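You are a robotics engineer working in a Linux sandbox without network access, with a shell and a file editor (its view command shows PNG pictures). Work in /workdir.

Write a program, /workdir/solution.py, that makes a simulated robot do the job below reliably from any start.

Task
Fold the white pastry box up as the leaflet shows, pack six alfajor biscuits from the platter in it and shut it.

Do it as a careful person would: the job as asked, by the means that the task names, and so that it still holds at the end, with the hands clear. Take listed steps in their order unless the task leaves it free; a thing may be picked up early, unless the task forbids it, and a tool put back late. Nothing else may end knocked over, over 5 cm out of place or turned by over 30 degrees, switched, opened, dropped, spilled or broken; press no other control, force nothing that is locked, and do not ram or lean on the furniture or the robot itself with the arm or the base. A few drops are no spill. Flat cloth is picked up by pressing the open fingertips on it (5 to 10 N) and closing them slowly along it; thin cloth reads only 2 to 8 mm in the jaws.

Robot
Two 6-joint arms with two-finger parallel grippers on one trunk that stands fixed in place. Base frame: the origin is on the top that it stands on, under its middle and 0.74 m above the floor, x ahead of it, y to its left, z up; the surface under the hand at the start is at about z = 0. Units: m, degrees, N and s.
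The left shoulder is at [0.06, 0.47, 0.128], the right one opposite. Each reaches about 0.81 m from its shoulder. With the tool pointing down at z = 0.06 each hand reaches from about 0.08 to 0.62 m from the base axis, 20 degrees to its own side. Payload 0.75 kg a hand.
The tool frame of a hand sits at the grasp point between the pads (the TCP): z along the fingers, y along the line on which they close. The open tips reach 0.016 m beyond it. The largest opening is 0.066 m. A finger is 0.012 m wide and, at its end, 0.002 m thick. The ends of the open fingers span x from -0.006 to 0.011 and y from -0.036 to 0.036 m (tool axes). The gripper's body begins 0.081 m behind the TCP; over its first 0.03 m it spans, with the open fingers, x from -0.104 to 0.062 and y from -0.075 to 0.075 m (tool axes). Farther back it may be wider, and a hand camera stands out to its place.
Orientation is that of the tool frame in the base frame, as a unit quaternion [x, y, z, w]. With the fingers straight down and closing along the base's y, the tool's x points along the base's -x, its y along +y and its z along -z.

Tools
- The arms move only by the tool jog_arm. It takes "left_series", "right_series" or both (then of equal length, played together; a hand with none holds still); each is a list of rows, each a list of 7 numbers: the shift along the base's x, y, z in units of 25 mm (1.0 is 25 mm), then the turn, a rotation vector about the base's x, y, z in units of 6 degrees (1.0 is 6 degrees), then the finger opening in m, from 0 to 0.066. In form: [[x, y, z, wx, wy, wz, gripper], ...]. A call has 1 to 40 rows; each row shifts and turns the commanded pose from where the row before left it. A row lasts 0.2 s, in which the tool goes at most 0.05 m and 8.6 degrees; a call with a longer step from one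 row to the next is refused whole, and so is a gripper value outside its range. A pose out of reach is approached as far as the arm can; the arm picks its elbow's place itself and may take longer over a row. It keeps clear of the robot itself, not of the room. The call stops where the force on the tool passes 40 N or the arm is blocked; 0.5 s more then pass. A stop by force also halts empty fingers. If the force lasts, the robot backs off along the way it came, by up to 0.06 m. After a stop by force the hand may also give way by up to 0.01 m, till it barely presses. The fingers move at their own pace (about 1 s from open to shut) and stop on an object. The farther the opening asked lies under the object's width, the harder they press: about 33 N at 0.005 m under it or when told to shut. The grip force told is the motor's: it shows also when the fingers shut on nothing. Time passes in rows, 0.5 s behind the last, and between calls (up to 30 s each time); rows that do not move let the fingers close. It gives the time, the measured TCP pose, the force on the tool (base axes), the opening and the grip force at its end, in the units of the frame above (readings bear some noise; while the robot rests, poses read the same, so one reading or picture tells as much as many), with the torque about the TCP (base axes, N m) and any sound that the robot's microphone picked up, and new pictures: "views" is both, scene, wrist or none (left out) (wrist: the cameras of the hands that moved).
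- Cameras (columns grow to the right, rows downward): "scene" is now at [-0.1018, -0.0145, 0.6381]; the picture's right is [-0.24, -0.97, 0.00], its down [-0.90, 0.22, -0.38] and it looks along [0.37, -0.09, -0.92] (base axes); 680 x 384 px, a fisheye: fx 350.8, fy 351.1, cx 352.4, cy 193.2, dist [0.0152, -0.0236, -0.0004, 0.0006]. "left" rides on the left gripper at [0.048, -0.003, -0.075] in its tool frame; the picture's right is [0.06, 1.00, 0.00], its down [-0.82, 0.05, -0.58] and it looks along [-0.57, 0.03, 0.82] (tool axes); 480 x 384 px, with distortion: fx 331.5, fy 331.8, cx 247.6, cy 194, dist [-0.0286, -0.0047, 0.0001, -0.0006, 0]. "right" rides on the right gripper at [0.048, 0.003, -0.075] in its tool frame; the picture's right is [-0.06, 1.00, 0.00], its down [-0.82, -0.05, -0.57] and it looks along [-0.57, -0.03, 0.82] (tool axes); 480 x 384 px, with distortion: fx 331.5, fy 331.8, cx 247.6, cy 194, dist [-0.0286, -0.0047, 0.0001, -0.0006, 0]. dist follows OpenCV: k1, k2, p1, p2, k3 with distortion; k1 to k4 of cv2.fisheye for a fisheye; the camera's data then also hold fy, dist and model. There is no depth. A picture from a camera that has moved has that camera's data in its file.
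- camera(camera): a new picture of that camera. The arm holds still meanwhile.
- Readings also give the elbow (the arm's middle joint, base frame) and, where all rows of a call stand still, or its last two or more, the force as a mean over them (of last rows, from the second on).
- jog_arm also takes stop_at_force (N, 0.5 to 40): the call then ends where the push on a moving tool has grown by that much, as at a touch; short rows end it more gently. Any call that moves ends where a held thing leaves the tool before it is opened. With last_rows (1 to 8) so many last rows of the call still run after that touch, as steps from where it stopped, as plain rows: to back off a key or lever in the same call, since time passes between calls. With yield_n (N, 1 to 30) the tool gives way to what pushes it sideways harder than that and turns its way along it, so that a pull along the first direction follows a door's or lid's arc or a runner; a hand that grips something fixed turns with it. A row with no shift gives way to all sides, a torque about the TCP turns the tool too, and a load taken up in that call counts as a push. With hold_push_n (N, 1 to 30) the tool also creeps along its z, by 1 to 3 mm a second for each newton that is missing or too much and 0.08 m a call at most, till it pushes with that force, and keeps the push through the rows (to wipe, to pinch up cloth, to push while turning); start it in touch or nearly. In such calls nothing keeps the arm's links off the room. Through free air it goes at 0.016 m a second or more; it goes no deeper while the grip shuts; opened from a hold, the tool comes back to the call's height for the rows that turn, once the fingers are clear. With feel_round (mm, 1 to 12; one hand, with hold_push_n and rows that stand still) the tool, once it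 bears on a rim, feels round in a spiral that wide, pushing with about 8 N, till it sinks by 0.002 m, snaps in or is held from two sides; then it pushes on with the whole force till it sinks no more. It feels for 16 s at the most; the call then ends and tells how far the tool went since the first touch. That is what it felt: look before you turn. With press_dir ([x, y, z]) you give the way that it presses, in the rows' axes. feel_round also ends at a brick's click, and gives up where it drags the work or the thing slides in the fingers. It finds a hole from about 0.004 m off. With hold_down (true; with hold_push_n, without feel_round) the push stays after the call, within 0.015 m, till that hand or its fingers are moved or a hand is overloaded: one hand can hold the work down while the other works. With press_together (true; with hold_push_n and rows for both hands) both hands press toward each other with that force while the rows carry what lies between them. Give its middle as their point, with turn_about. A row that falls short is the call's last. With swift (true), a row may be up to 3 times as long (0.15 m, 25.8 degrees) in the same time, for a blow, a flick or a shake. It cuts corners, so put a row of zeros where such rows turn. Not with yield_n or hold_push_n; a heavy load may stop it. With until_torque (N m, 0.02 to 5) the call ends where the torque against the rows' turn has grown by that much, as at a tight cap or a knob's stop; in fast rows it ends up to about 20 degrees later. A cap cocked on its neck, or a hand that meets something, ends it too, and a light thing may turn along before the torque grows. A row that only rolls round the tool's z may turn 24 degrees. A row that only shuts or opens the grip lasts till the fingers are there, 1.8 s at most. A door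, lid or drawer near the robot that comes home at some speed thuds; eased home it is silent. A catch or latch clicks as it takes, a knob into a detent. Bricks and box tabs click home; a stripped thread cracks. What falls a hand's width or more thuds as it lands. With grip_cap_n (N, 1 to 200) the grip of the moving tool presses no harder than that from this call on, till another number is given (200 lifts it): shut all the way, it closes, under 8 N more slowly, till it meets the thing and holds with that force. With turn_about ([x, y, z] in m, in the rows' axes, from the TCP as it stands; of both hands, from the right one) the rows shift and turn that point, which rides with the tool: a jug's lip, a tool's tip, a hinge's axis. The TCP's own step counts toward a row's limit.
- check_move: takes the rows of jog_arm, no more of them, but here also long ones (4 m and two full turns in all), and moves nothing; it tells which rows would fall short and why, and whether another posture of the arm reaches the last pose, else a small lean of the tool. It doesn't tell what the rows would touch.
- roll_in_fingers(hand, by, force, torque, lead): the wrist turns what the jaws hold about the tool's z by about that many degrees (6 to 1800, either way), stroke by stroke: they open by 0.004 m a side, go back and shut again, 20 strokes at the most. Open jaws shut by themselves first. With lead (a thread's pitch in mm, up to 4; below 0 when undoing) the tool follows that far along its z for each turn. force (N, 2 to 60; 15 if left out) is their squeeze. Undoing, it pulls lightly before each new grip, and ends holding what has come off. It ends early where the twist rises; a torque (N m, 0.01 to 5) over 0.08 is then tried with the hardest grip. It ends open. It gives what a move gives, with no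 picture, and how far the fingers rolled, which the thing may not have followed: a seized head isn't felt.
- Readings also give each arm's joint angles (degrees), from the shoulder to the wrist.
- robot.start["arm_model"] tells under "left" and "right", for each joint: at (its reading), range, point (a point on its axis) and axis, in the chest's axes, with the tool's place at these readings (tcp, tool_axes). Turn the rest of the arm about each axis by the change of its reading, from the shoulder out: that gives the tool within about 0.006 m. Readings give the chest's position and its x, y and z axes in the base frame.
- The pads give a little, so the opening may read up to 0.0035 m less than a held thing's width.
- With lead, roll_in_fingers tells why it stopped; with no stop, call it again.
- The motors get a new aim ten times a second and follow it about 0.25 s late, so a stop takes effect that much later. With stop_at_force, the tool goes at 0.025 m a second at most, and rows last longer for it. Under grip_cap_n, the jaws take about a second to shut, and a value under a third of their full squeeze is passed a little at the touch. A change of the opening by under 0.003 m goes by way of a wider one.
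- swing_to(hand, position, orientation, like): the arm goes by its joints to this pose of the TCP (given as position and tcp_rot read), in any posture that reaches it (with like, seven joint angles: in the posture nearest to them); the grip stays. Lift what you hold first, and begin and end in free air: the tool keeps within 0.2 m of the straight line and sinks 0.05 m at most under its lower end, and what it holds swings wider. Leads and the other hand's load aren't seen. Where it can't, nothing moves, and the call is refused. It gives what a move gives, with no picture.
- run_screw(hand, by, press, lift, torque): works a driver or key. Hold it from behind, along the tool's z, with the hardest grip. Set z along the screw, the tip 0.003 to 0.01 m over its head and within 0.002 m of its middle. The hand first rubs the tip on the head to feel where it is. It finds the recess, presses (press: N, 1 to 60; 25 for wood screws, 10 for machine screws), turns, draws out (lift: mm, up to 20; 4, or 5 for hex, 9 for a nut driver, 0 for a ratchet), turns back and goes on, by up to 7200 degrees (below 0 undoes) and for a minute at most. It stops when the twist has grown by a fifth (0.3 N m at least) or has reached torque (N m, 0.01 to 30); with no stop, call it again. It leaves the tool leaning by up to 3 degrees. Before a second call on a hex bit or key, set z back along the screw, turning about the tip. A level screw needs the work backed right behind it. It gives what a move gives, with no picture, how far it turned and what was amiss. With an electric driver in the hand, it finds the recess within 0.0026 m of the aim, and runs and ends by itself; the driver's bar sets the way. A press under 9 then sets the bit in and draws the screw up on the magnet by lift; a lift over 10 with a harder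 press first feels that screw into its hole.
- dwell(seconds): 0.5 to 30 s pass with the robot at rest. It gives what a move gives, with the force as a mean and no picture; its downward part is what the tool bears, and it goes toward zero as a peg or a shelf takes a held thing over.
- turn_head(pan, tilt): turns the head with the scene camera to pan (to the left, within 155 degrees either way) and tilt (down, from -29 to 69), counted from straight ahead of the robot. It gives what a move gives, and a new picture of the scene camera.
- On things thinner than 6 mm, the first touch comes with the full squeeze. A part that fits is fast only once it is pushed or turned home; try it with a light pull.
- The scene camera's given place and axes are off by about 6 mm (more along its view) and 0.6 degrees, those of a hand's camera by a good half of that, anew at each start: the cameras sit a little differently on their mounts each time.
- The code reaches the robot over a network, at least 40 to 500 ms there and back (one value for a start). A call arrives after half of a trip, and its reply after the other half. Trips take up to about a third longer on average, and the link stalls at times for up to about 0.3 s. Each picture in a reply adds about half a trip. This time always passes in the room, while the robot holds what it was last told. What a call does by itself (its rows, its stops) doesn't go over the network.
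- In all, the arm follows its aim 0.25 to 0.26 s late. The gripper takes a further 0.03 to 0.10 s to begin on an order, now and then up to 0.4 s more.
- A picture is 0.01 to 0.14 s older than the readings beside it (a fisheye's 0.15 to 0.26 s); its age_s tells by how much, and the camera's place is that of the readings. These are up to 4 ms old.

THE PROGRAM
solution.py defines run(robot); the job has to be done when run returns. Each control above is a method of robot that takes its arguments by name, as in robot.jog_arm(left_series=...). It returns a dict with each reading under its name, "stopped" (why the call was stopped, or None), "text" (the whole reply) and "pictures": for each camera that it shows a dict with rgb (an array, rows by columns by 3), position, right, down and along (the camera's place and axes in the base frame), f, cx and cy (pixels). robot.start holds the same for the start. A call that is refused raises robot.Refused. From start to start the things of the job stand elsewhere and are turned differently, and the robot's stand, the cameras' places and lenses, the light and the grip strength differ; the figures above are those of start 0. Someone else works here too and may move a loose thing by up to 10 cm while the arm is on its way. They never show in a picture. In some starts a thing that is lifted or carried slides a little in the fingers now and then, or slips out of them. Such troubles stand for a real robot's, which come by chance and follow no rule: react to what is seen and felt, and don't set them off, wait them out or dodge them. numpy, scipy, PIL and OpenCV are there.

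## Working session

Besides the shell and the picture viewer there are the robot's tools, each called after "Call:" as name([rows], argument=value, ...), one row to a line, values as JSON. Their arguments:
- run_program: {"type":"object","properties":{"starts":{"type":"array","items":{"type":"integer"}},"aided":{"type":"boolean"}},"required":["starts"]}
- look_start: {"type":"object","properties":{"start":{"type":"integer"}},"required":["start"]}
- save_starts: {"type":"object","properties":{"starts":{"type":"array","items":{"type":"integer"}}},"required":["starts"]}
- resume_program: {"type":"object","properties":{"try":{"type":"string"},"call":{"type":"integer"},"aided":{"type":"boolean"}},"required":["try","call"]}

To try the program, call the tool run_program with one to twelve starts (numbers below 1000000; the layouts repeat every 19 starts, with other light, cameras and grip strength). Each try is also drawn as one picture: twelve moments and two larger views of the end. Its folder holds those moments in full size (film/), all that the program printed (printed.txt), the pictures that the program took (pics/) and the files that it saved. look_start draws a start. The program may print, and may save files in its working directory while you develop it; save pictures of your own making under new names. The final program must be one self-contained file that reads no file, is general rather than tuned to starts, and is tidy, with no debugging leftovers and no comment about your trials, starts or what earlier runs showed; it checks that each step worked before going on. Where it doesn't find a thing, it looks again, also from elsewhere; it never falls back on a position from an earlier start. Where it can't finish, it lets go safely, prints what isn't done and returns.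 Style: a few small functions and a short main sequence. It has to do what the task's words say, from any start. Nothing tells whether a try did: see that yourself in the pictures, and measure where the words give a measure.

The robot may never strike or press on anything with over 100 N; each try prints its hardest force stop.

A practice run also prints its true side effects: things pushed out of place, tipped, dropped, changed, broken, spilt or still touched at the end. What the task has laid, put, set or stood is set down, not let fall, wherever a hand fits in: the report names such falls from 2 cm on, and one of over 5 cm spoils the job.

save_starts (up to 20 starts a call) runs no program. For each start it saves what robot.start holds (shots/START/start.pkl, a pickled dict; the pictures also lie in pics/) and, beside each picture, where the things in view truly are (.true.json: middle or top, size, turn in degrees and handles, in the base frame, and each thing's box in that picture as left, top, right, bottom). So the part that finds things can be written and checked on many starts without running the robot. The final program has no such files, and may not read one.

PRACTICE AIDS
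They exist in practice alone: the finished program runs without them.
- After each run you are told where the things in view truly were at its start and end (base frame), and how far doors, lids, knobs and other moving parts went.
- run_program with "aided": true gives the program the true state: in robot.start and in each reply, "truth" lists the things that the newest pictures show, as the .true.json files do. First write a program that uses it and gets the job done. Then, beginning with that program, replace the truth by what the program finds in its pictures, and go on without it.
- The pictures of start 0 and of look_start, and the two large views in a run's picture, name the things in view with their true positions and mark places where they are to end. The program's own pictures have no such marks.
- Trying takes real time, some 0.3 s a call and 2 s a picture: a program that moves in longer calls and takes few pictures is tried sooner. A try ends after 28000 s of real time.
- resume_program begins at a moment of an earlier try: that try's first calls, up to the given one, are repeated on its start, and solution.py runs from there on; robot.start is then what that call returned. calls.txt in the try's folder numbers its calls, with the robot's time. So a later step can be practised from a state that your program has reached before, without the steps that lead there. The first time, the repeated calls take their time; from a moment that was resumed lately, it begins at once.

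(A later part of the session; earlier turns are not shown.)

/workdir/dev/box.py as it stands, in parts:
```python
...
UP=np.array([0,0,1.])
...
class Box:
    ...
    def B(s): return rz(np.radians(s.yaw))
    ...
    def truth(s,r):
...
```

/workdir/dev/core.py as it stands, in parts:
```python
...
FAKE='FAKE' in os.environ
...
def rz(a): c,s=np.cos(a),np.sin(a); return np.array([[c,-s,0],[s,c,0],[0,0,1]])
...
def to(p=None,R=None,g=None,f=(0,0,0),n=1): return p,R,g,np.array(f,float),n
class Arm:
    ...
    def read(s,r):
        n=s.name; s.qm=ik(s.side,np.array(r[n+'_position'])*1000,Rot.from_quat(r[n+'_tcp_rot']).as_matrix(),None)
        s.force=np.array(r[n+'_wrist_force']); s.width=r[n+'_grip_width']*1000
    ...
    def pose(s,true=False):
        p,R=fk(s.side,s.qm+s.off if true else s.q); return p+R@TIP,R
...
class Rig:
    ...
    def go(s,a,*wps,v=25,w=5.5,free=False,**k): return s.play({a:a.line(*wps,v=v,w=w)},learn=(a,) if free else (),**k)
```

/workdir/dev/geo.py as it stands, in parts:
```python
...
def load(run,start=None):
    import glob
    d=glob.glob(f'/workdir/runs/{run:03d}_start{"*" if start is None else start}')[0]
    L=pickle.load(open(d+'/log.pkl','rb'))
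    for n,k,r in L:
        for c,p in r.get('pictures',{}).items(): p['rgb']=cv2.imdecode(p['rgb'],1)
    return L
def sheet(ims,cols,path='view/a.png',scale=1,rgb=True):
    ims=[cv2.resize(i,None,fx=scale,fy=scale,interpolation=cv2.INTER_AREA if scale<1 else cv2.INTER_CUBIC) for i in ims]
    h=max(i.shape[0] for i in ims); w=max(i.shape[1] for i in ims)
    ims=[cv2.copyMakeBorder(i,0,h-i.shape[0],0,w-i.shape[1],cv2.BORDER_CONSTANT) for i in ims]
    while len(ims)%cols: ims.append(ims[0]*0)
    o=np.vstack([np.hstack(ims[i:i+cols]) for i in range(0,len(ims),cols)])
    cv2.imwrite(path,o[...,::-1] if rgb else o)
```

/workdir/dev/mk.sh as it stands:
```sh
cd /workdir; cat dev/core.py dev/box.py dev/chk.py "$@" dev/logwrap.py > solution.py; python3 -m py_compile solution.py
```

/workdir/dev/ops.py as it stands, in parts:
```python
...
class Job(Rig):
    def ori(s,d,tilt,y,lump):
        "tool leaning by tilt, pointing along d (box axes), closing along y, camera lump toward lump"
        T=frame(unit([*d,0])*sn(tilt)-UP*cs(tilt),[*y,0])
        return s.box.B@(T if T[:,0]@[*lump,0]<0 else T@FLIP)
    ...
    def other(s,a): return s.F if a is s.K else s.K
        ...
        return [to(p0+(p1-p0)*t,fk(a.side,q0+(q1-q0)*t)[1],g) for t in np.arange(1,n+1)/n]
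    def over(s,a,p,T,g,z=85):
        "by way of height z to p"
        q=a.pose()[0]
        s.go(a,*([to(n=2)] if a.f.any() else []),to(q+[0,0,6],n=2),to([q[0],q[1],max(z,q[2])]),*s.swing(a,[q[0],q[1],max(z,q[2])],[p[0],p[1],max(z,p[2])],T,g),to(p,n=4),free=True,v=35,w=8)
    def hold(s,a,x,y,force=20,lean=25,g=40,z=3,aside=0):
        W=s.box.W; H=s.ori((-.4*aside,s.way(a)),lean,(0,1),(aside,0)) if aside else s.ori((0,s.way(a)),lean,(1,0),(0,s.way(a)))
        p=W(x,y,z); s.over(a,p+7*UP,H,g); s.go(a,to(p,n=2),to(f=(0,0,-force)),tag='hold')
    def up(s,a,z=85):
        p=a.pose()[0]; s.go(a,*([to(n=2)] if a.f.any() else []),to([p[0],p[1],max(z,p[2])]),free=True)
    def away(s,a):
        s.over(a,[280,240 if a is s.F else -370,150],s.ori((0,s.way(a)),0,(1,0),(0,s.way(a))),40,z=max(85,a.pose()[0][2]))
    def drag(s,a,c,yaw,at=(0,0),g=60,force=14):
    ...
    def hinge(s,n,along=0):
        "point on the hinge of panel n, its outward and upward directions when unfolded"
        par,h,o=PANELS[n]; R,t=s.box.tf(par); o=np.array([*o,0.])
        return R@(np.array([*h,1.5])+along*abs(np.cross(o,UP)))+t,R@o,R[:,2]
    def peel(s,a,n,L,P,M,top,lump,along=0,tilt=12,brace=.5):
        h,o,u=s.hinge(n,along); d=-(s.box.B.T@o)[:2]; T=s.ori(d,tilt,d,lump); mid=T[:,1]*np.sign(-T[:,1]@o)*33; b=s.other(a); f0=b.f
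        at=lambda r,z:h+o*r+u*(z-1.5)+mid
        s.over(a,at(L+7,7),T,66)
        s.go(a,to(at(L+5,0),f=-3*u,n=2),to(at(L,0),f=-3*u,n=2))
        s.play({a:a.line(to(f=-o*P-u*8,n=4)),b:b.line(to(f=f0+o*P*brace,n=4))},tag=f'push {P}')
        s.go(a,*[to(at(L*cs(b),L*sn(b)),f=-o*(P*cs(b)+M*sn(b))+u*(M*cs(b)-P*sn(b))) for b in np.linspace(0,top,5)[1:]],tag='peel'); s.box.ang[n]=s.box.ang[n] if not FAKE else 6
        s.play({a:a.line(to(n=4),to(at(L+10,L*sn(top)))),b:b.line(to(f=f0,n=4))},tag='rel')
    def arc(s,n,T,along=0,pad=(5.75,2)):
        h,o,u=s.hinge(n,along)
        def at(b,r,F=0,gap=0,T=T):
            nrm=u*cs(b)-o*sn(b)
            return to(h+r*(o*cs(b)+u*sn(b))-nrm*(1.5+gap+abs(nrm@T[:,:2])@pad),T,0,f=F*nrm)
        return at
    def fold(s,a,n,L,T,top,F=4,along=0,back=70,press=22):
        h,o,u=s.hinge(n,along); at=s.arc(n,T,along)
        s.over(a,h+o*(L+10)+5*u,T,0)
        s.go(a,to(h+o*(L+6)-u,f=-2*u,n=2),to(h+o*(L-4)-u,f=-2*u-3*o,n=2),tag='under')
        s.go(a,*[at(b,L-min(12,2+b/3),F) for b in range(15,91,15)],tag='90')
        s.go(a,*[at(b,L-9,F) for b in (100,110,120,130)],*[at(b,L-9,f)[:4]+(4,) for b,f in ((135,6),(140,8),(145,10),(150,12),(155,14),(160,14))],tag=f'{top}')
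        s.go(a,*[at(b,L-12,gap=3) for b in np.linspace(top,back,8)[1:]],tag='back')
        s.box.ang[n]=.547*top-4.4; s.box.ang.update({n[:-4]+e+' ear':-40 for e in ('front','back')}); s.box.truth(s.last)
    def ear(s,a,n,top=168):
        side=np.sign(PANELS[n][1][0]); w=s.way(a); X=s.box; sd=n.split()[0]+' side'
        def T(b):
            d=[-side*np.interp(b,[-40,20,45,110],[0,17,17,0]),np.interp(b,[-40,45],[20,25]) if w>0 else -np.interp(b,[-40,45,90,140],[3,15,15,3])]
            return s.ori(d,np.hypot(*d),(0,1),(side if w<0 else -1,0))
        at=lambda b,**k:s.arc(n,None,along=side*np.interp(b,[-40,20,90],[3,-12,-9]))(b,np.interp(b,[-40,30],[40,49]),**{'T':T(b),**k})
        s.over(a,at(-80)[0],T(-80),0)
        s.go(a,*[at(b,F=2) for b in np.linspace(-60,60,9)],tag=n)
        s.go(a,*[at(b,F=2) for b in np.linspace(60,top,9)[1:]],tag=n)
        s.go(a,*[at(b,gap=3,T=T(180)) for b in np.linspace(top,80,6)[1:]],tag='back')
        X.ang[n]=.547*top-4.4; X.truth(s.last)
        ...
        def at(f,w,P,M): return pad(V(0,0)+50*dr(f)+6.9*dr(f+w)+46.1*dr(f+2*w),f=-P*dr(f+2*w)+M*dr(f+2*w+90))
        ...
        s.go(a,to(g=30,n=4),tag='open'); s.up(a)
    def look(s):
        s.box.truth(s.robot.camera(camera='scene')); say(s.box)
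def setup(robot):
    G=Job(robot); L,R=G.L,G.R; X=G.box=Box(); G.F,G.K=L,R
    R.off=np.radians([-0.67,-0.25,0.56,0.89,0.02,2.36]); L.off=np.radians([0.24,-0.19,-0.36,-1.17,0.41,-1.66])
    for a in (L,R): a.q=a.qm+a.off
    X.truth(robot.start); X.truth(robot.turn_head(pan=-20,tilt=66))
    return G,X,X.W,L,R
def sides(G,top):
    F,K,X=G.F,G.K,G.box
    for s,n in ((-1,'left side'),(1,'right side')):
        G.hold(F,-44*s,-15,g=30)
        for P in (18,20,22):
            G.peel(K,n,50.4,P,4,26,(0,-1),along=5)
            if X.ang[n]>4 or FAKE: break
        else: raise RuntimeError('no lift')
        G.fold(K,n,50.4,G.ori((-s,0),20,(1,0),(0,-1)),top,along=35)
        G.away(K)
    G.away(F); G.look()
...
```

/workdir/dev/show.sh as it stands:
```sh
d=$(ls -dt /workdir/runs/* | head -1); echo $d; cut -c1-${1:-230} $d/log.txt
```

```bash
cd /workdir; bash dev/show.sh 170 | grep -v '|  *$' | grep -v '!!' | tail -22
```

```text
/workdir/runs/031_start12
6 t294  l [272   5  14] e [-0.5  1.2  1.9] F [ 2 -3  4] g 66.0  | B 248 -137 176
8 t299 curl l [269 -39  63] e [-0.7  2.4 -4.5] F [-6 18  4] g 66.0  | B 248 -138 176 WT=45 IW=27
9 t301 rel l [272   8  20] e [-0.8 -0.3  0.2] F [ 2 -2  4] g 66.0  | FW=1 WT=19 IW=9
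10 t305 lift l [267 -75  84] e [-0.3  1.2 -0.8] F [-6 17 -2] g 35.7  | FW=60 WT=35 IW=17
11 t306 rel l [272   4  93] e [-1.5 -1.5 -1.1] F [  6 -11  -1] g 35.7  | B 248 -138 177 FW=27 WT=20 IW=10
13 t311 wall l [237 -67  88] e [-0.8  0.2 -2. ] F [-4 14 -1] g 0.0  | B 248 -137 177 FW=69 WT=31 IW=15
14 t313 open l [239 -43  77] e [-0.9 -2.9  2.7] F [  4 -11   2] g 52.1  | B 248 -138 177 FW=70 LS=87 LFE=88
15 t316 T90 l [236 -86  46] e [-1.6  1.8 -6.2] F [ 1 -2  7] g 56.4  | B 248 -138 176 FW=80 WT=80 IW=24 LS=88 LFE=89 RFE=89
16 t317 T105 l [236 -91  38] e [-1.7  2.8 -9. ] F [-3 13  6] g 48.7  | FW=82 WT=77 IW=45 LS=90 RS=90
17 t318 T120 l [236 -90  30] e [ -4.3   5.2 -18.4] F [-4 12  3] g 44.0  | FW=87 WT=82 IW=62
18 t320 T135 l [236 -87  23] e [ -4.9   4.3 -17.8] F [-5 14  2] g 38.4  | FW=88 WT=88 IW=65 LFE=90 RFE=90
19 t321 T150 l [236 -83  18] e [ -5.2   2.6 -14.4] F [-5 15  1] g 30.1  | FW=89 WT=90 IW=71
20 t322 T165 l [237 -79  14] e [-5.5 -1.3 -9.8] F [-4 11  0] g 20.8  | B 248 -137 176 WT=83 IW=83
21 t324 T180 l [237 -74  12] e [-5.4 -0.8 -7.3] F [-3 10 -2] g 10.5  | B 248 -136 176 FW=90 WT=70 IW=108
22 t326 pinch l [237 -74  12] e [-5.4 -0.3 -7.3] F [-5 13  0] g 8.4  | B 248 -137 176 IW=110 RS=89
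23 t328 open l [237 -74  12] e [-0.6  1.1 -6.5] F [ 1 -3 -4] g 30.4  | WT=71 IW=108
24 t330  l [237 -74  85] e [-0.7 -0.6 -2.5] F [-1  3 -5] g 30.4  | IW=107
25 t335  l [280 240 150] e [-0.3 -0.4  2.2] F [ 7 -8  1] g 40.6  | WT=72
   B 248 -137 176.1 FW=89.8 WT=71.9 IW=106.9 LS=89.6 LFE=89.6 LBE=89.9 RS=89.3 RFE=89.6 RBE=89.1
```

```bash
cd /workdir; python3 - <<'E'
import sys; sys.path.insert(0,'/workdir/dev'); import geo
L=geo.load(31)
base=set(L[10][2])
for i in range(15,27):
    r=L[i][2]; print(i,[(k,r[k]) for k in r if k not in base], [l for l in r['text'].split('\n') if ':' not in l or 'click' in l], r['left_grip_force'])
r=L[22][2]; geo.sheet([p['rgb'] for p in r['pictures'].values()]+[L[-1][2]['pictures']['scene']['rgb']],2)
for x in L[-1][2]['truth']:
    if 'inner' in x['name'] or 'top' in x['name']: print(x)
E
```

```text
15 [] [] 1.2
16 [] [] 1.7
17 [] [] 1.4
18 [] [] 1.2
19 [] [] 1.0
20 [] [] 10.3
21 [] [] 18.4
22 [('left_mean force', [-4.17, 12.05, 0.41]), ('right_mean force', [-0.04, -0.07, 23.79])] [] 27.3
23 [] [] 0.1
24 [] [] 0.1
25 [('left_mean force', [6.44, -7.66, 1.95]), ('right_mean force', [-0.23, -0.39, 23.36])] [] 0.0
26 [('left_mean force', [2.91, -3.67, 0.38]), ('right_mean force', [7.05, 4.38, 0.67])] [] 0.1
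```

View /workdir/view/a.png

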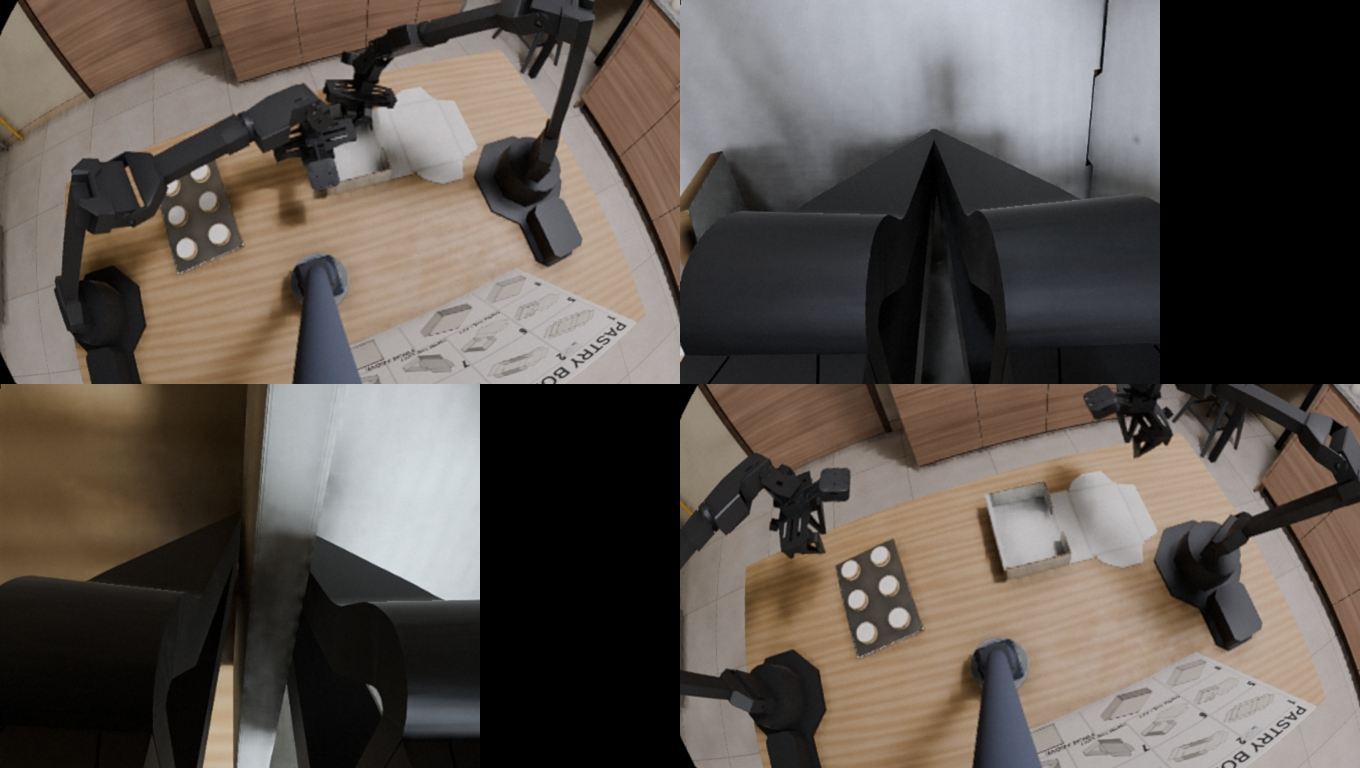

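```bash
cd /workdir; python3 - <<'E'
import sys; sys.path.insert(0,'/workdir/dev'); import geo, numpy as np
L=geo.load(31)
r=L[22][2]; a=r['pictures']['right']['rgb'][0:220,340:480]
L6=geo.load(6); ims=[p['rgb'] for n,k,r in L6 for c,p in r.get('pictures',{}).items() if c!='scene']
geo.sheet([a],1,scale=4,path='view/a.png'); geo.sheet(ims[2:26:2],4,scale=.6,path='view/b.png')
E
```

```text
(no output)
```

View /workdir/view/a.png

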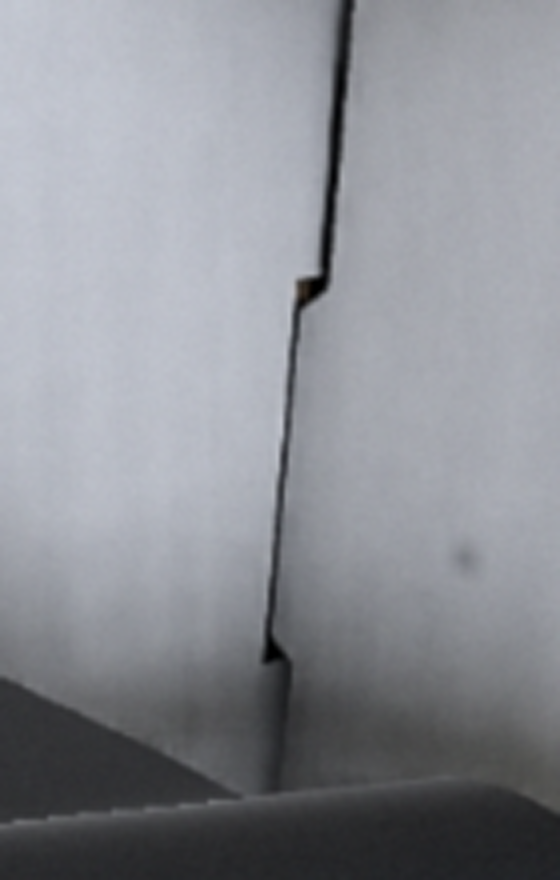

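View /workdir/view/b.png

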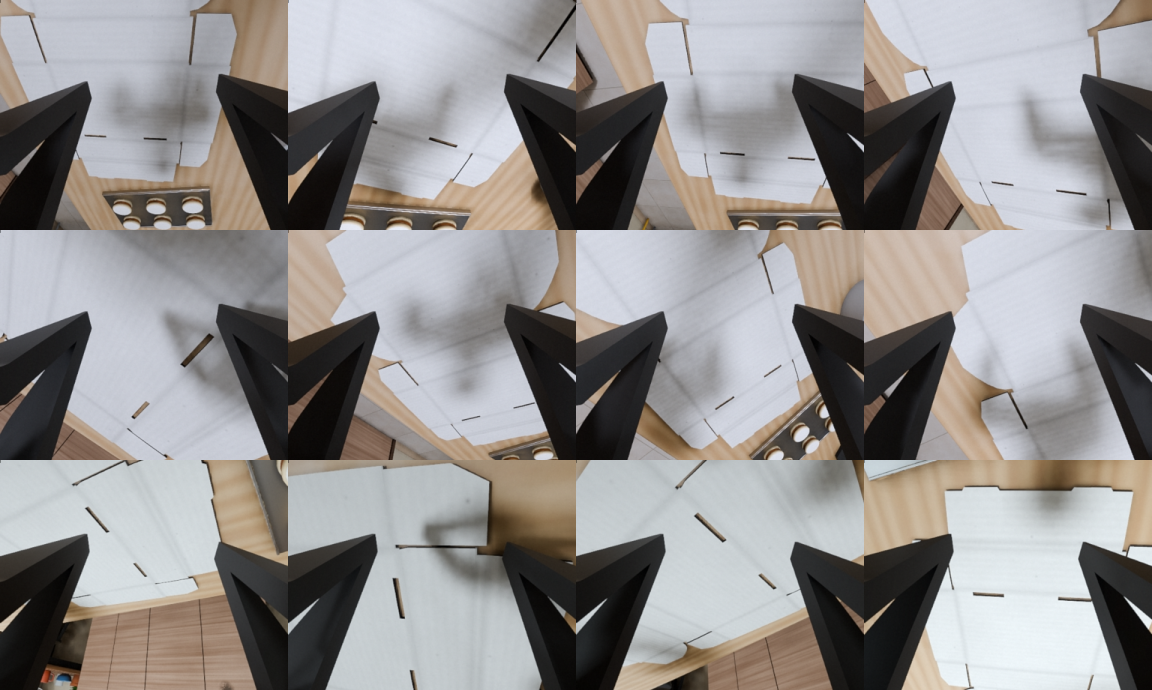

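```bash
cd /workdir; python3 - <<'E'
s=open('dev/ops.py').read()
a=s.index("    def fold(");b=s.index("    def ear(")
s=s[:a]+'''    def fold(s,a,n,L,T,top,F=6,along=0):
        h,o,u=s.hinge(n,along); at=s.arc(n,T,along); r=L-9
        s.over(a,h+o*(L+10)+5*u,T,0)
        s.go(a,to(h+o*(L+6)-u,f=-2*u,n=2),to(h+o*(L-4)-u,f=-2*u-3*o,n=2),tag='under')
        s.go(a,*[at(b,L-min(9,2+b/3),F) for b in range(15,91,15)],tag='90')
        s.go(a,*[at(b,r,np.interp(b,[130,150,175],[F,12,16]))[:4]+(4 if b>130 and 'side' in n else 1,) for b in np.arange(top,90,-6)[::-1]],tag=f'{top}')
        s.go(a,*[at(b,r-3,gap=3) for b in np.linspace(top,top*.45,8)[1:]],tag='back')
        s.box.ang[n]=.547*min(172,top)-4.4
        if 'side' in n: s.box.ang.update({n[:-4]+e+' ear':-35 for e in ('front','back')})
        s.box.truth(s.last)
'''+s[b:]
a=s.index("    def look(")
s=s[:a]+'''    def home(s):
        a=s.F; W=s.box.W
        s.over(a,W(0,-61,66),s.ori((0,1),12,(1,0),(0,1)),0)
        s.go(a,to(W(0,-61,54),n=3),to(f=-12*UP,n=3),tag='press'); s.go(a,to(f=-24*UP,n=3),tag='press'); s.up(a)
    def carry(s,c,yaw):
        a=s.F; X=s.box; T=s.ori((0,1),3,(0,1),(1,0)); p=np.array([0,-63,16.]); Q=rz(np.radians(yaw))
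        s.over(a,X.W(p),T,40); s.go(a,to(g=3,n=5),tag='grip')
        s.go(a,to(np.array([*c,0])+Q@p,Q@X.B.T@T),v=15,w=4,tag='carry'); s.go(a,to(g=40,n=4)); X.c=np.array([*c,0.]); X.yaw=yaw; s.up(a)
'''+s[a:]
s+='''def wings(G):
    F,K,X=G.F,G.K,G.box
    for s,n in ((-1,'left lid wing'),(1,'right lid wing')):
        G.hold(F,-12*s,165,g=24,lean=36,force=22)
        for P in (18,20,22):
            G.peel(K,n,41.7,P,5,28,(0,-1) if 0 else (0,1),along=5)
            if X.ang[n]>4 or FAKE: break
        else: raise RuntimeError('no lift')
        G.fold(K,n,41.7,G.ori((-s,0),20,(1,0),(0,1)),176,along=20); G.away(K)
    n='lid flap'; G.hold(F,0,172,g=24,lean=36,force=26)
    for P in (18,20,22):
        G.peel(K,n,42,P,6,30,(-1,0))
        if X.ang[n]>4 or FAKE: break
    G.fold(K,n,42,G.ori((0,-1),20,(0,1),(-1,0)),102); G.away(K); G.away(F); G.look()
'''
open('dev/ops.py','w').write(s)
E
cat > dev/e11.py <<'E'
def run(robot):
    G,X,W,F,K=setup(robot)
    X.ang.update(dict.fromkeys(['left side','right side','left front ear','left back ear','right front ear','right back ear','front wall','wall top','inner wall'],90))
    if FAKE: X.c=np.array([248,-137,0.]); X.yaw=176
    X.truth(robot.start)
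    G.away(F); G.away(K); G.home(); G.carry((238,-35),180); G.away(F); G.look()
    wings(G)
E
bash dev/mk.sh dev/ops.py dev/e11.py; python3 dev/fake.py | cut -c1-150; tail -2 runs/031_start12/calls.txt
```

```text
   !! l reach 15@15/20   << 8 t24  l [252 -74  16] e [ -1.9   5.  -2
   !! l reach 20@17/22, l right back ear 8@21/22   << 15 t40  l [ 226 -200   10] e [ -1.9   0.
   !! l right back ear 8@1/5   << 16 t42 hold l [ 226 -200    3] e [ -5.5 
   !! l right back ear 8@0/4   << 19 t52 push 18 r [ 332 -225    7] e [-21
   !! l right back ear 8@0/5   << 21 t55 rel r [ 342 -225   26] e [ 3.8 -0
   !! hands 8@13/15   << 25 t65 176 r [ 291 -240    6] e [-3.3 -3
   !! hands 10@0/8   << 26 t67 back r [ 335 -240   29] e [3.8 0.
   !! l right back ear 8@0/13, l reach 12@8/13, l left back ear 8@12/13   << 28 t78  l [ 250 -200   10] e [ 3.6  0.4 
   !! l reach 25@0/5, l left back ear 8@0/5   << 29 t80 hold l [ 250 -200    3] e [ -5.3 
   !! hands 17@23/40, r lim6 -5@36/40, r jump -359@37/40   << 31 t90  r [ 137 -225   14] e [ 2.7 -0.8 
   !! r lim6 -2@3/4   << 32 t91  r [ 144 -225    7] e [1.7 4.6 0.
   !! l left back ear 8@0/4, r lim6 -2@0/4   << 33 t93 push 18 r [ 144 -225    7] e [10.
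   !! r lim6 -5@4/5   << 34 t94 peel r [ 148 -225   26] e [11.2  
   !! l left back ear 8@0/5, r lim6 -5@0/5   << 35 t96 rel r [ 134 -225   26] e [-0.2  1
   !! r lim6 -4@3/54, r jump -358@3/54   << 37 t108  r [ 101 -240    7] e [ 0.9  0.5
   !! hands 8@13/15, r lim6 4@9/15   << 40 t115 176 r [ 185 -240    6] e [-1.7 -
   !! hands 10@0/8   << 41 t118 back r [ 141 -240   29] e [-0.7 
   !! r lim6 4@3/34   << 42 t125  r [ 280 -370  150] e [0.4 3.7 3
   !! l left back ear 8@0/13, l reach 10@8/13   << 43 t128  l [ 238 -207   10] e [-2.4 -0.8
   !! l reach 22@0/6   << 44 t130 hold l [ 238 -207    3] e [ -7.6
   !! hands 3@18/20   << 45 t135  r [ 238 -291   14] e [-4.4  0. 
   !! hands 2@3/4   << 46 t136  r [ 238 -284    7] e [2.7 1.9 0
   !! l reach 22@0/4, hands 2@0/4   << 47 t138 push 18 r [ 238 -284    7] e [ 3
   !! hands 1@3/5   << 48 t140 peel r [ 238 -278   28] e [ 5.4 
   !! l reach 22@0/5, hands 3@0/5   << 49 t141 rel r [ 238 -294   28] e [0.8 0.
   !! hands 4@1/11   << 50 t144  r [ 238 -326    7] e [-0.6 -0.4
   !! hands 7@5/6   << 52 t148 90 r [ 238 -278   35] e [4.7 5.6
   !! hands 3@1/2   << 53 t149 102 r [ 238 -271   34] e [4.3 5.
   !! hands 5@0/7   << 54 t151 back r [ 238 -300   19] e [ 0.2 
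   !! l reach 10@8/28   << 56 t162  l [280 240 150] e [ 1.2 -0.  20
   B 238 -35 180.0 FW=90 WT=90 IW=90 LF=51.394000000000005 LS=90 LFE=90 LBE=90 LLW=89.684 RS=90 RFE=90 RBE=90 RLW=89.684 time 162.4
110 341.2 s jog_arm
111 341.6 s camera
```

```bash
cd /workdir; python3 - <<'E'
s=open('dev/ops.py').read()
s=s.replace("tilt=12,brace=.5):","tilt=12,brace=.5,g=66):").replace("np.sign(-T[:,1]@o)*33; b=s.other(a)","np.sign(-T[:,1]@o)*g/2; b=s.other(a)").replace("s.over(a,at(L+7,7),T,66)","s.over(a,at(L+7,7),T,g)")
s=s.replace("p=W(x,y,z); s.over(a,p+7*UP,H,g);","p=W(x,y,z); s.over(a,p+7*UP,H,g,z=68);")
s=s.replace("def over(s,a,p,T,g,z=85):","def over(s,a,p,T,g,z=72):").replace("def up(s,a,z=85):","def up(s,a,z=72):").replace("z=max(85,a.pose()[0][2]))","z=max(72,a.pose()[0][2]))")
s=s.replace("G.hold(F,-12*s,165,g=24,lean=36,force=22)","G.hold(F,-32*s,150,g=24,lean=30,force=22)").replace("(0,-1) if 0 else (0,1),along=5)","(0,-1),along=5)").replace("G.ori((-s,0),20,(1,0),(0,1)),176,along=20)","G.ori((-s,0),20,(1,0),(0,-1)),176,along=20)")
s=s.replace("G.hold(F,0,172,g=24,lean=36,force=26)","G.hold(F,0,165,g=24,lean=32,force=26)").replace("G.peel(K,n,42,P,6,30,(-1,0))","G.peel(K,n,42,P,5,30,(-1,0),tilt=22,g=30)").replace("G.ori((0,-1),20,(0,1),(-1,0)),102)","G.ori((0,-1),24,(0,1),(-1,0)),102)")
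s=s.replace("T=s.ori((0,1),3,(0,1),(1,0)); p=np.array([0,-63,16.])","T=s.ori((0,1),4,(0,1),(1,0)); p=np.array([0,-63,24.])")
open('dev/ops.py','w').write(s)
E
bash dev/mk.sh dev/ops.py dev/e11.py; python3 dev/fake.py | cut -c1-150
```

```text
Traceback (most recent call last):
  File "/workdir/solution.py", line 349, in run
    try: _run(w)
         ~~~~^^^
  File "/workdir/solution.py", line 334, in run
    wings(G)
    ~~~~~^^^
  File "/workdir/solution.py", line 317, in wings
    G.hold(F,-32*s,150,g=24,lean=30,force=22)
    ~~~~~~^^^^^^^^^^^^^^^^^^^^^^^^^^^^^^^^^^^
  File "/workdir/solution.py", line 198, in hold
    p=W(x,y,z); s.over(a,p+7*UP,H,g,z=68); s.go(a,to(p,n=2),to(f=(0,0,-force)),tag='hold')
                ~~~~~~^^^^^^^^^^^^^^^^^^^
  File "/workdir/solution.py", line 195, in over
    s.go(a,*([to(n=2)] if a.f.any() else []),to(q+[0,0,6],n=2),to([q[0],q[1],max(z,q[2])]),*s.swing(a,[q[0],q[1],max(z,q[2])],[p[0],p[1],max(z,p[2])],
                                                                                            ~~~~~~~^^^^^^^^^^^^^^^^^^^^^^^^^^^^^^^^^^^^^^^^^^^^^^^^^^^
  File "/workdir/solution.py", line 189, in swing
    T0=a.pose()[1]; p0,p1=np.array(p0,float),np.array(p1,float); q0,q1=[ik(a.side,p-R@TIP,R,None) for p,R in ((p0,T0),(p1,T))]
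                                                                        ~~^^^^^^^^^^^^^^^^^^^^^^^
  File "/workdir/solution.py", line 28, in ik
    if d>U+300-4: raise ValueError(f'out of reach {p} {d}')
                  ^^^^^^^^^^^^^^^^^^^^^^^^^^^^^^^^^^^^^^^^^
ValueError: out of reach [ 270.  -180.5   83.9] 603.1314903482804
   !! l reach 22@15/20   << 8 t23  l [252 -74  24] e [ -2.2   5.1 -2
   !! l reach 22@16/21, l right back ear 4@20/21   << 15 t39  l [ 206 -185   10] e [ -1.8   0.
   !! l right back ear 1@1/5   << 16 t41 hold l [ 206 -185    3] e [ -4.2 
   !! l right back ear 1@0/4   << 19 t47 push 18 r [ 332 -225    7] e [-20
   !! l right back ear 1@0/5   << 21 t51 rel r [ 342 -225   26] e [ 3.9 -0
27 t66  r [ 280 -370  150] e [ 0.9 -0.1  9.5] F [0 0 0] g 40.0  | LLW=90 time 66.30000000000001
```

```bash
cd /workdir; ls dev runs | head -100; wc -l dev/*.py; cat dev/core.py
```

```text
dev:
C6.pkl
X6.pkl
box.py
chk.py
core.py
core_old.py
dyn.py
dyn2.py
dyn3.py
e1.py
e10.py
e11.py
e2.py
e3.py
e4.py
e5.py
e6.py
e7.py
e8.py
e9.py
fake.py
fing.py
fit0.py
fit1.py
geo.py
kin.py
lib0.py
logwrap.py
mk.sh
ops.py
sheet.py
show.sh
stiff.py

runs:
002_start1
003_start18
004_start18
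005_start12
006_start12
007_start1
007_start12
008_start12
009_start12
010_start12
011_start12
012_start12
013_start12
014_start12
015_start12
016_start12
017_start12
018_start12
019_start12
020_start12
021_start12
022_start12
023_start12
024_start12
025_start12
026_start12
027_start12
028_start12
029_start12
030_start12
031_start12
   36 dev/box.py
   46 dev/chk.py
   97 dev/core.py
   91 dev/core_old.py
   13 dev/dyn.py
   40 dev/dyn2.py
   25 dev/dyn3.py
   29 dev/e1.py
    9 dev/e10.py
    7 dev/e11.py
   45 dev/e2.py
   38 dev/e3.py
   34 dev/e4.py
   38 dev/e5.py
   19 dev/e6.py
    7 dev/e7.py
    6 dev/e8.py
    6 dev/e9.py
   28 dev/fake.py
   38 dev/fing.py
   64 dev/fit0.py
   47 dev/fit1.py
   31 dev/geo.py
   25 dev/kin.py
   29 dev/lib0.py
   23 dev/logwrap.py
  148 dev/ops.py
   18 dev/sheet.py
   20 dev/stiff.py
 1057 total
import numpy as np, cv2, time
from scipy.spatial.transform import Rotation as Rot
import os
FAKE='FAKE' in os.environ
_TXT=[]
def say(*a): _TXT.append(' '.join(str(x) for x in a))
np.set_printoptions(suppress=True,linewidth=250,precision=1)
def unit(v):
    v=np.asarray(v,float); return v/np.linalg.norm(v)
def rx(a): c,s=np.cos(a),np.sin(a); return np.array([[1,0,0],[0,c,-s],[0,s,c]])
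def ry(a): c,s=np.cos(a),np.sin(a); return np.array([[c,0,s],[0,1,0],[-s,0,c]])
def rz(a): c,s=np.cos(a),np.sin(a); return np.array([[c,-s,0],[s,c,0],[0,0,1]])
def frame(z,y):
    z=unit(z); y=np.asarray(y,float); y=unit(y-z*(y@z)); return np.column_stack([np.cross(y,z),y,z])
def rotvec(R): return Rot.from_matrix(R).as_rotvec()
def turn(v): return Rot.from_rotvec(v).as_matrix()
TOOL=np.array([[0,0,1.],[0,1,0],[-1,0,0]])
def chain(side,q):
    "mm"
    s=np.array([60,470.*side,128]); R0=rz(q[0]); R1=R0@ry(q[1]); R2=R1@ry(q[2]); R3=R2@rx(q[3]); R4=R3@ry(q[4]); R5=R4@rx(q[5])
    e=s+R1@[59.55,0,300]; w=e+R2[:,0]*300
    return w+R5[:,0]*200,R5@TOOL,np.array([s,s,e,w,w,w]),np.array([R0[:,2],R0[:,1],R0[:,1],R2[:,0],R3[:,1],R4[:,0]])
def fk(side,q): return chain(side,q)[:2]
def jac(side,q):
    p,R,P,A=chain(side,q); return np.vstack([np.cross(A,p-P).T,A.T])
def ik(side,p,R,near):
    w=p-200*R[:,2]-[60,470*side,128]; q0=np.arctan2(w[1],w[0]); r=np.hypot(w[0],w[1]); d=np.hypot(r,w[2]); U=np.hypot(59.55,300)
    if d>U+300-4: raise ValueError(f'out of reach {p} {d}')
    q1=np.arctan2(r,w[2])-np.arccos((U*U+d*d-300**2)/(2*U*d))-np.arctan2(59.55,300)
    q2=np.pi/2-np.arccos((U*U+300**2-d*d)/(2*U*300))+np.arctan2(59.55,300)
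    M=(rz(q0)@ry(q1+q2)).T@R@TOOL.T
    q=np.array([q0,q1,q2,np.arctan2(M[1,0],-M[2,0]),np.arccos(np.clip(M[0,0],-1,1)),np.arctan2(M[0,1],M[0,2])])
    return q
def sag(side,q):
    p,R,P,A=chain(side,q); t=np.zeros(6)
    for c,m,last in ((P[1]+(P[2]-P[1])*.65,.8,1),(P[2]+(P[3]-P[2])*.53,.65,2),(p+R@[-12,0,-125],.9,5)):
        t[:last+1]+=(A*np.cross(c-P,[0,0,-9.81e-3*m])).sum(1)[:last+1]
    return np.radians(t*[0,.148,.1,0,0,0]),np.radians([.15,.544,.327,.124,.207,.11]+abs(t)*[0,.076,.022,0,0,0])
TIP=np.array([4,0,16.])
GIVE=np.radians([.32,.21,.15,.42,.45,.8])
def to(p=None,R=None,g=None,f=(0,0,0),n=1): return p,R,g,np.array(f,float),n
class Arm:
    def __init__(s,robot,name):
        s.name=name; s.side=1 if name=='left' else -1; s.off=np.zeros(6); s.g=66.
        s.read(robot.start); s.anchor(); s.cmd_pose=fk(s.side,s.qm-sag(s.side,s.qm)[0])
    def read(s,r):
        n=s.name; s.qm=ik(s.side,np.array(r[n+'_position'])*1000,Rot.from_quat(r[n+'_tcp_rot']).as_matrix(),None)
        s.force=np.array(r[n+'_wrist_force']); s.width=r[n+'_grip_width']*1000
    def anchor(s):
        s.q=s.qm+s.off; s.cmd_pose=fk(s.side,s.qm); s.h=np.zeros(6); s.load=np.zeros(6); s.bias=np.zeros(6); s.f=np.zeros(3)
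    def pose(s,true=False):
        p,R=fk(s.side,s.qm+s.off if true else s.q); return p+R@TIP,R
    def aim(s,p,R,g,f):
        q=ik(s.side,p-R@TIP,R,s.q); dr,fr=sag(s.side,q); _,_,P,A=chain(s.side,q)
        load=GIVE*(np.cross(A,p-P)@f)/1000
        s.h=np.clip(s.h-8*(q+load-s.q-s.load),-fr,fr); s.load=load; s.q=q; s.g=g; s.f=f
        a,A=fk(s.side,q-s.off-s.h-dr+load); a=a-s.bias[:3]; A=turn(-s.bias[3:])@A
        row=np.r_[(a-s.cmd_pose[0])/25,np.degrees(rotvec(A@s.cmd_pose[1].T))/6,g/1000]; s.cmd_pose=a,A
        return row
    def line(s,*wps,v=25,w=5.5):
        p0,R0=s.pose(); g0=s.g; f0=s.f; path=[]
        for p,R,g,f,n in wps:
            p,R,g=[b if a is None else a for a,b in zip((p,R,g),(p0,R0,g0))]; p=np.asarray(p,float); rv=rotvec(R@R0.T)
            n=int(np.ceil(max(n,np.linalg.norm(p-p0)/v,np.degrees(np.linalg.norm(rv))/w,np.linalg.norm(f-f0)/8)))
            path+=[(p0+(p-p0)*t,turn(rv*t)@R0,g0+(g-g0)*t,f0+(f-f0)*t) for t in np.arange(1,n+1)/n]; p0,R0,g0,f0=p,R,g,f
        return path
class Rig:
    def __init__(s,robot):
        s.robot=robot; s.L=Arm(robot,'left'); s.R=Arm(robot,'right'); s.last=robot.start
    def play(s,paths,learn=(),tag='',views=None,**k):
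        n=max(len(p) for p in paths.values())
        if check(s,paths,bool(learn)).get('hands',(99,))[0]<5 and not FAKE: raise RuntimeError('hands collide')
        full={a:paths.get(a) or a.line(to(f=a.f)) for a in (s.L,s.R)}; i=0; bad=None
        while i<n and not bad:
            rows=[]; index=[]
            while i<n and len(rows)<36:
                row=np.array([a.aim(*p[min(i,len(p)-1)]) for a,p in full.items()])
                m=int(max(np.linalg.norm(row[:,:3],axis=1).max()/1.95,np.linalg.norm(row[:,3:6],axis=1).max()/1.4))+1
                row[:,:6]/=m; rows+=[row]*m; index+=[i]*m; i+=1
            r=s.last=s.robot.jog_arm(**{a.name+'_series':[x[j].tolist() for x in rows] for j,a in enumerate(full)},**k,**({'views':views} if views and i>=n else {}))
            bad=r['stopped'] or [x for x in r if 'reach' in x]
            for a in full:
                a.read(r)
                if bad: a.cmd_pose=fk(a.side,a.qm)
            if bad and 'left the tool' in bad: say('   ',bad); i=index[int(bad.split()[3])-1]; bad=None
        for a in paths:
            p,R=a.pose(); t,T=a.pose(True)
            say(f"{len(_W.log)-1} t{r['time']:.0f} {tag} {a.name[0]}",p.round().astype(int),'e',t-p,'F',a.force.round().astype(int),'g',round(a.width,1),bad or '',*[v for k_,v in r.items() if 'sound' in k_ or 'hear' in k_])
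            if a in learn and not bad:
                if np.linalg.norm(t-p)<9: a.bias+=.7*jac(a.side,a.q)@(a.qm+a.off-a.q)
                else: a.cmd_pose=a.cmd_pose[0]+t-T@TIP-p+R@TIP,T@R.T@a.cmd_pose[1]
        if hasattr(s,'box'): s.box.truth(r); _TXT[-1]+=s.box.news()
        if bad:
            for a in full: a.anchor()
            raise RuntimeError(bad)
        return r
    def go(s,a,*wps,v=25,w=5.5,free=False,**k): return s.play({a:a.line(*wps,v=v,w=w)},learn=(a,) if free else (),**k)
```

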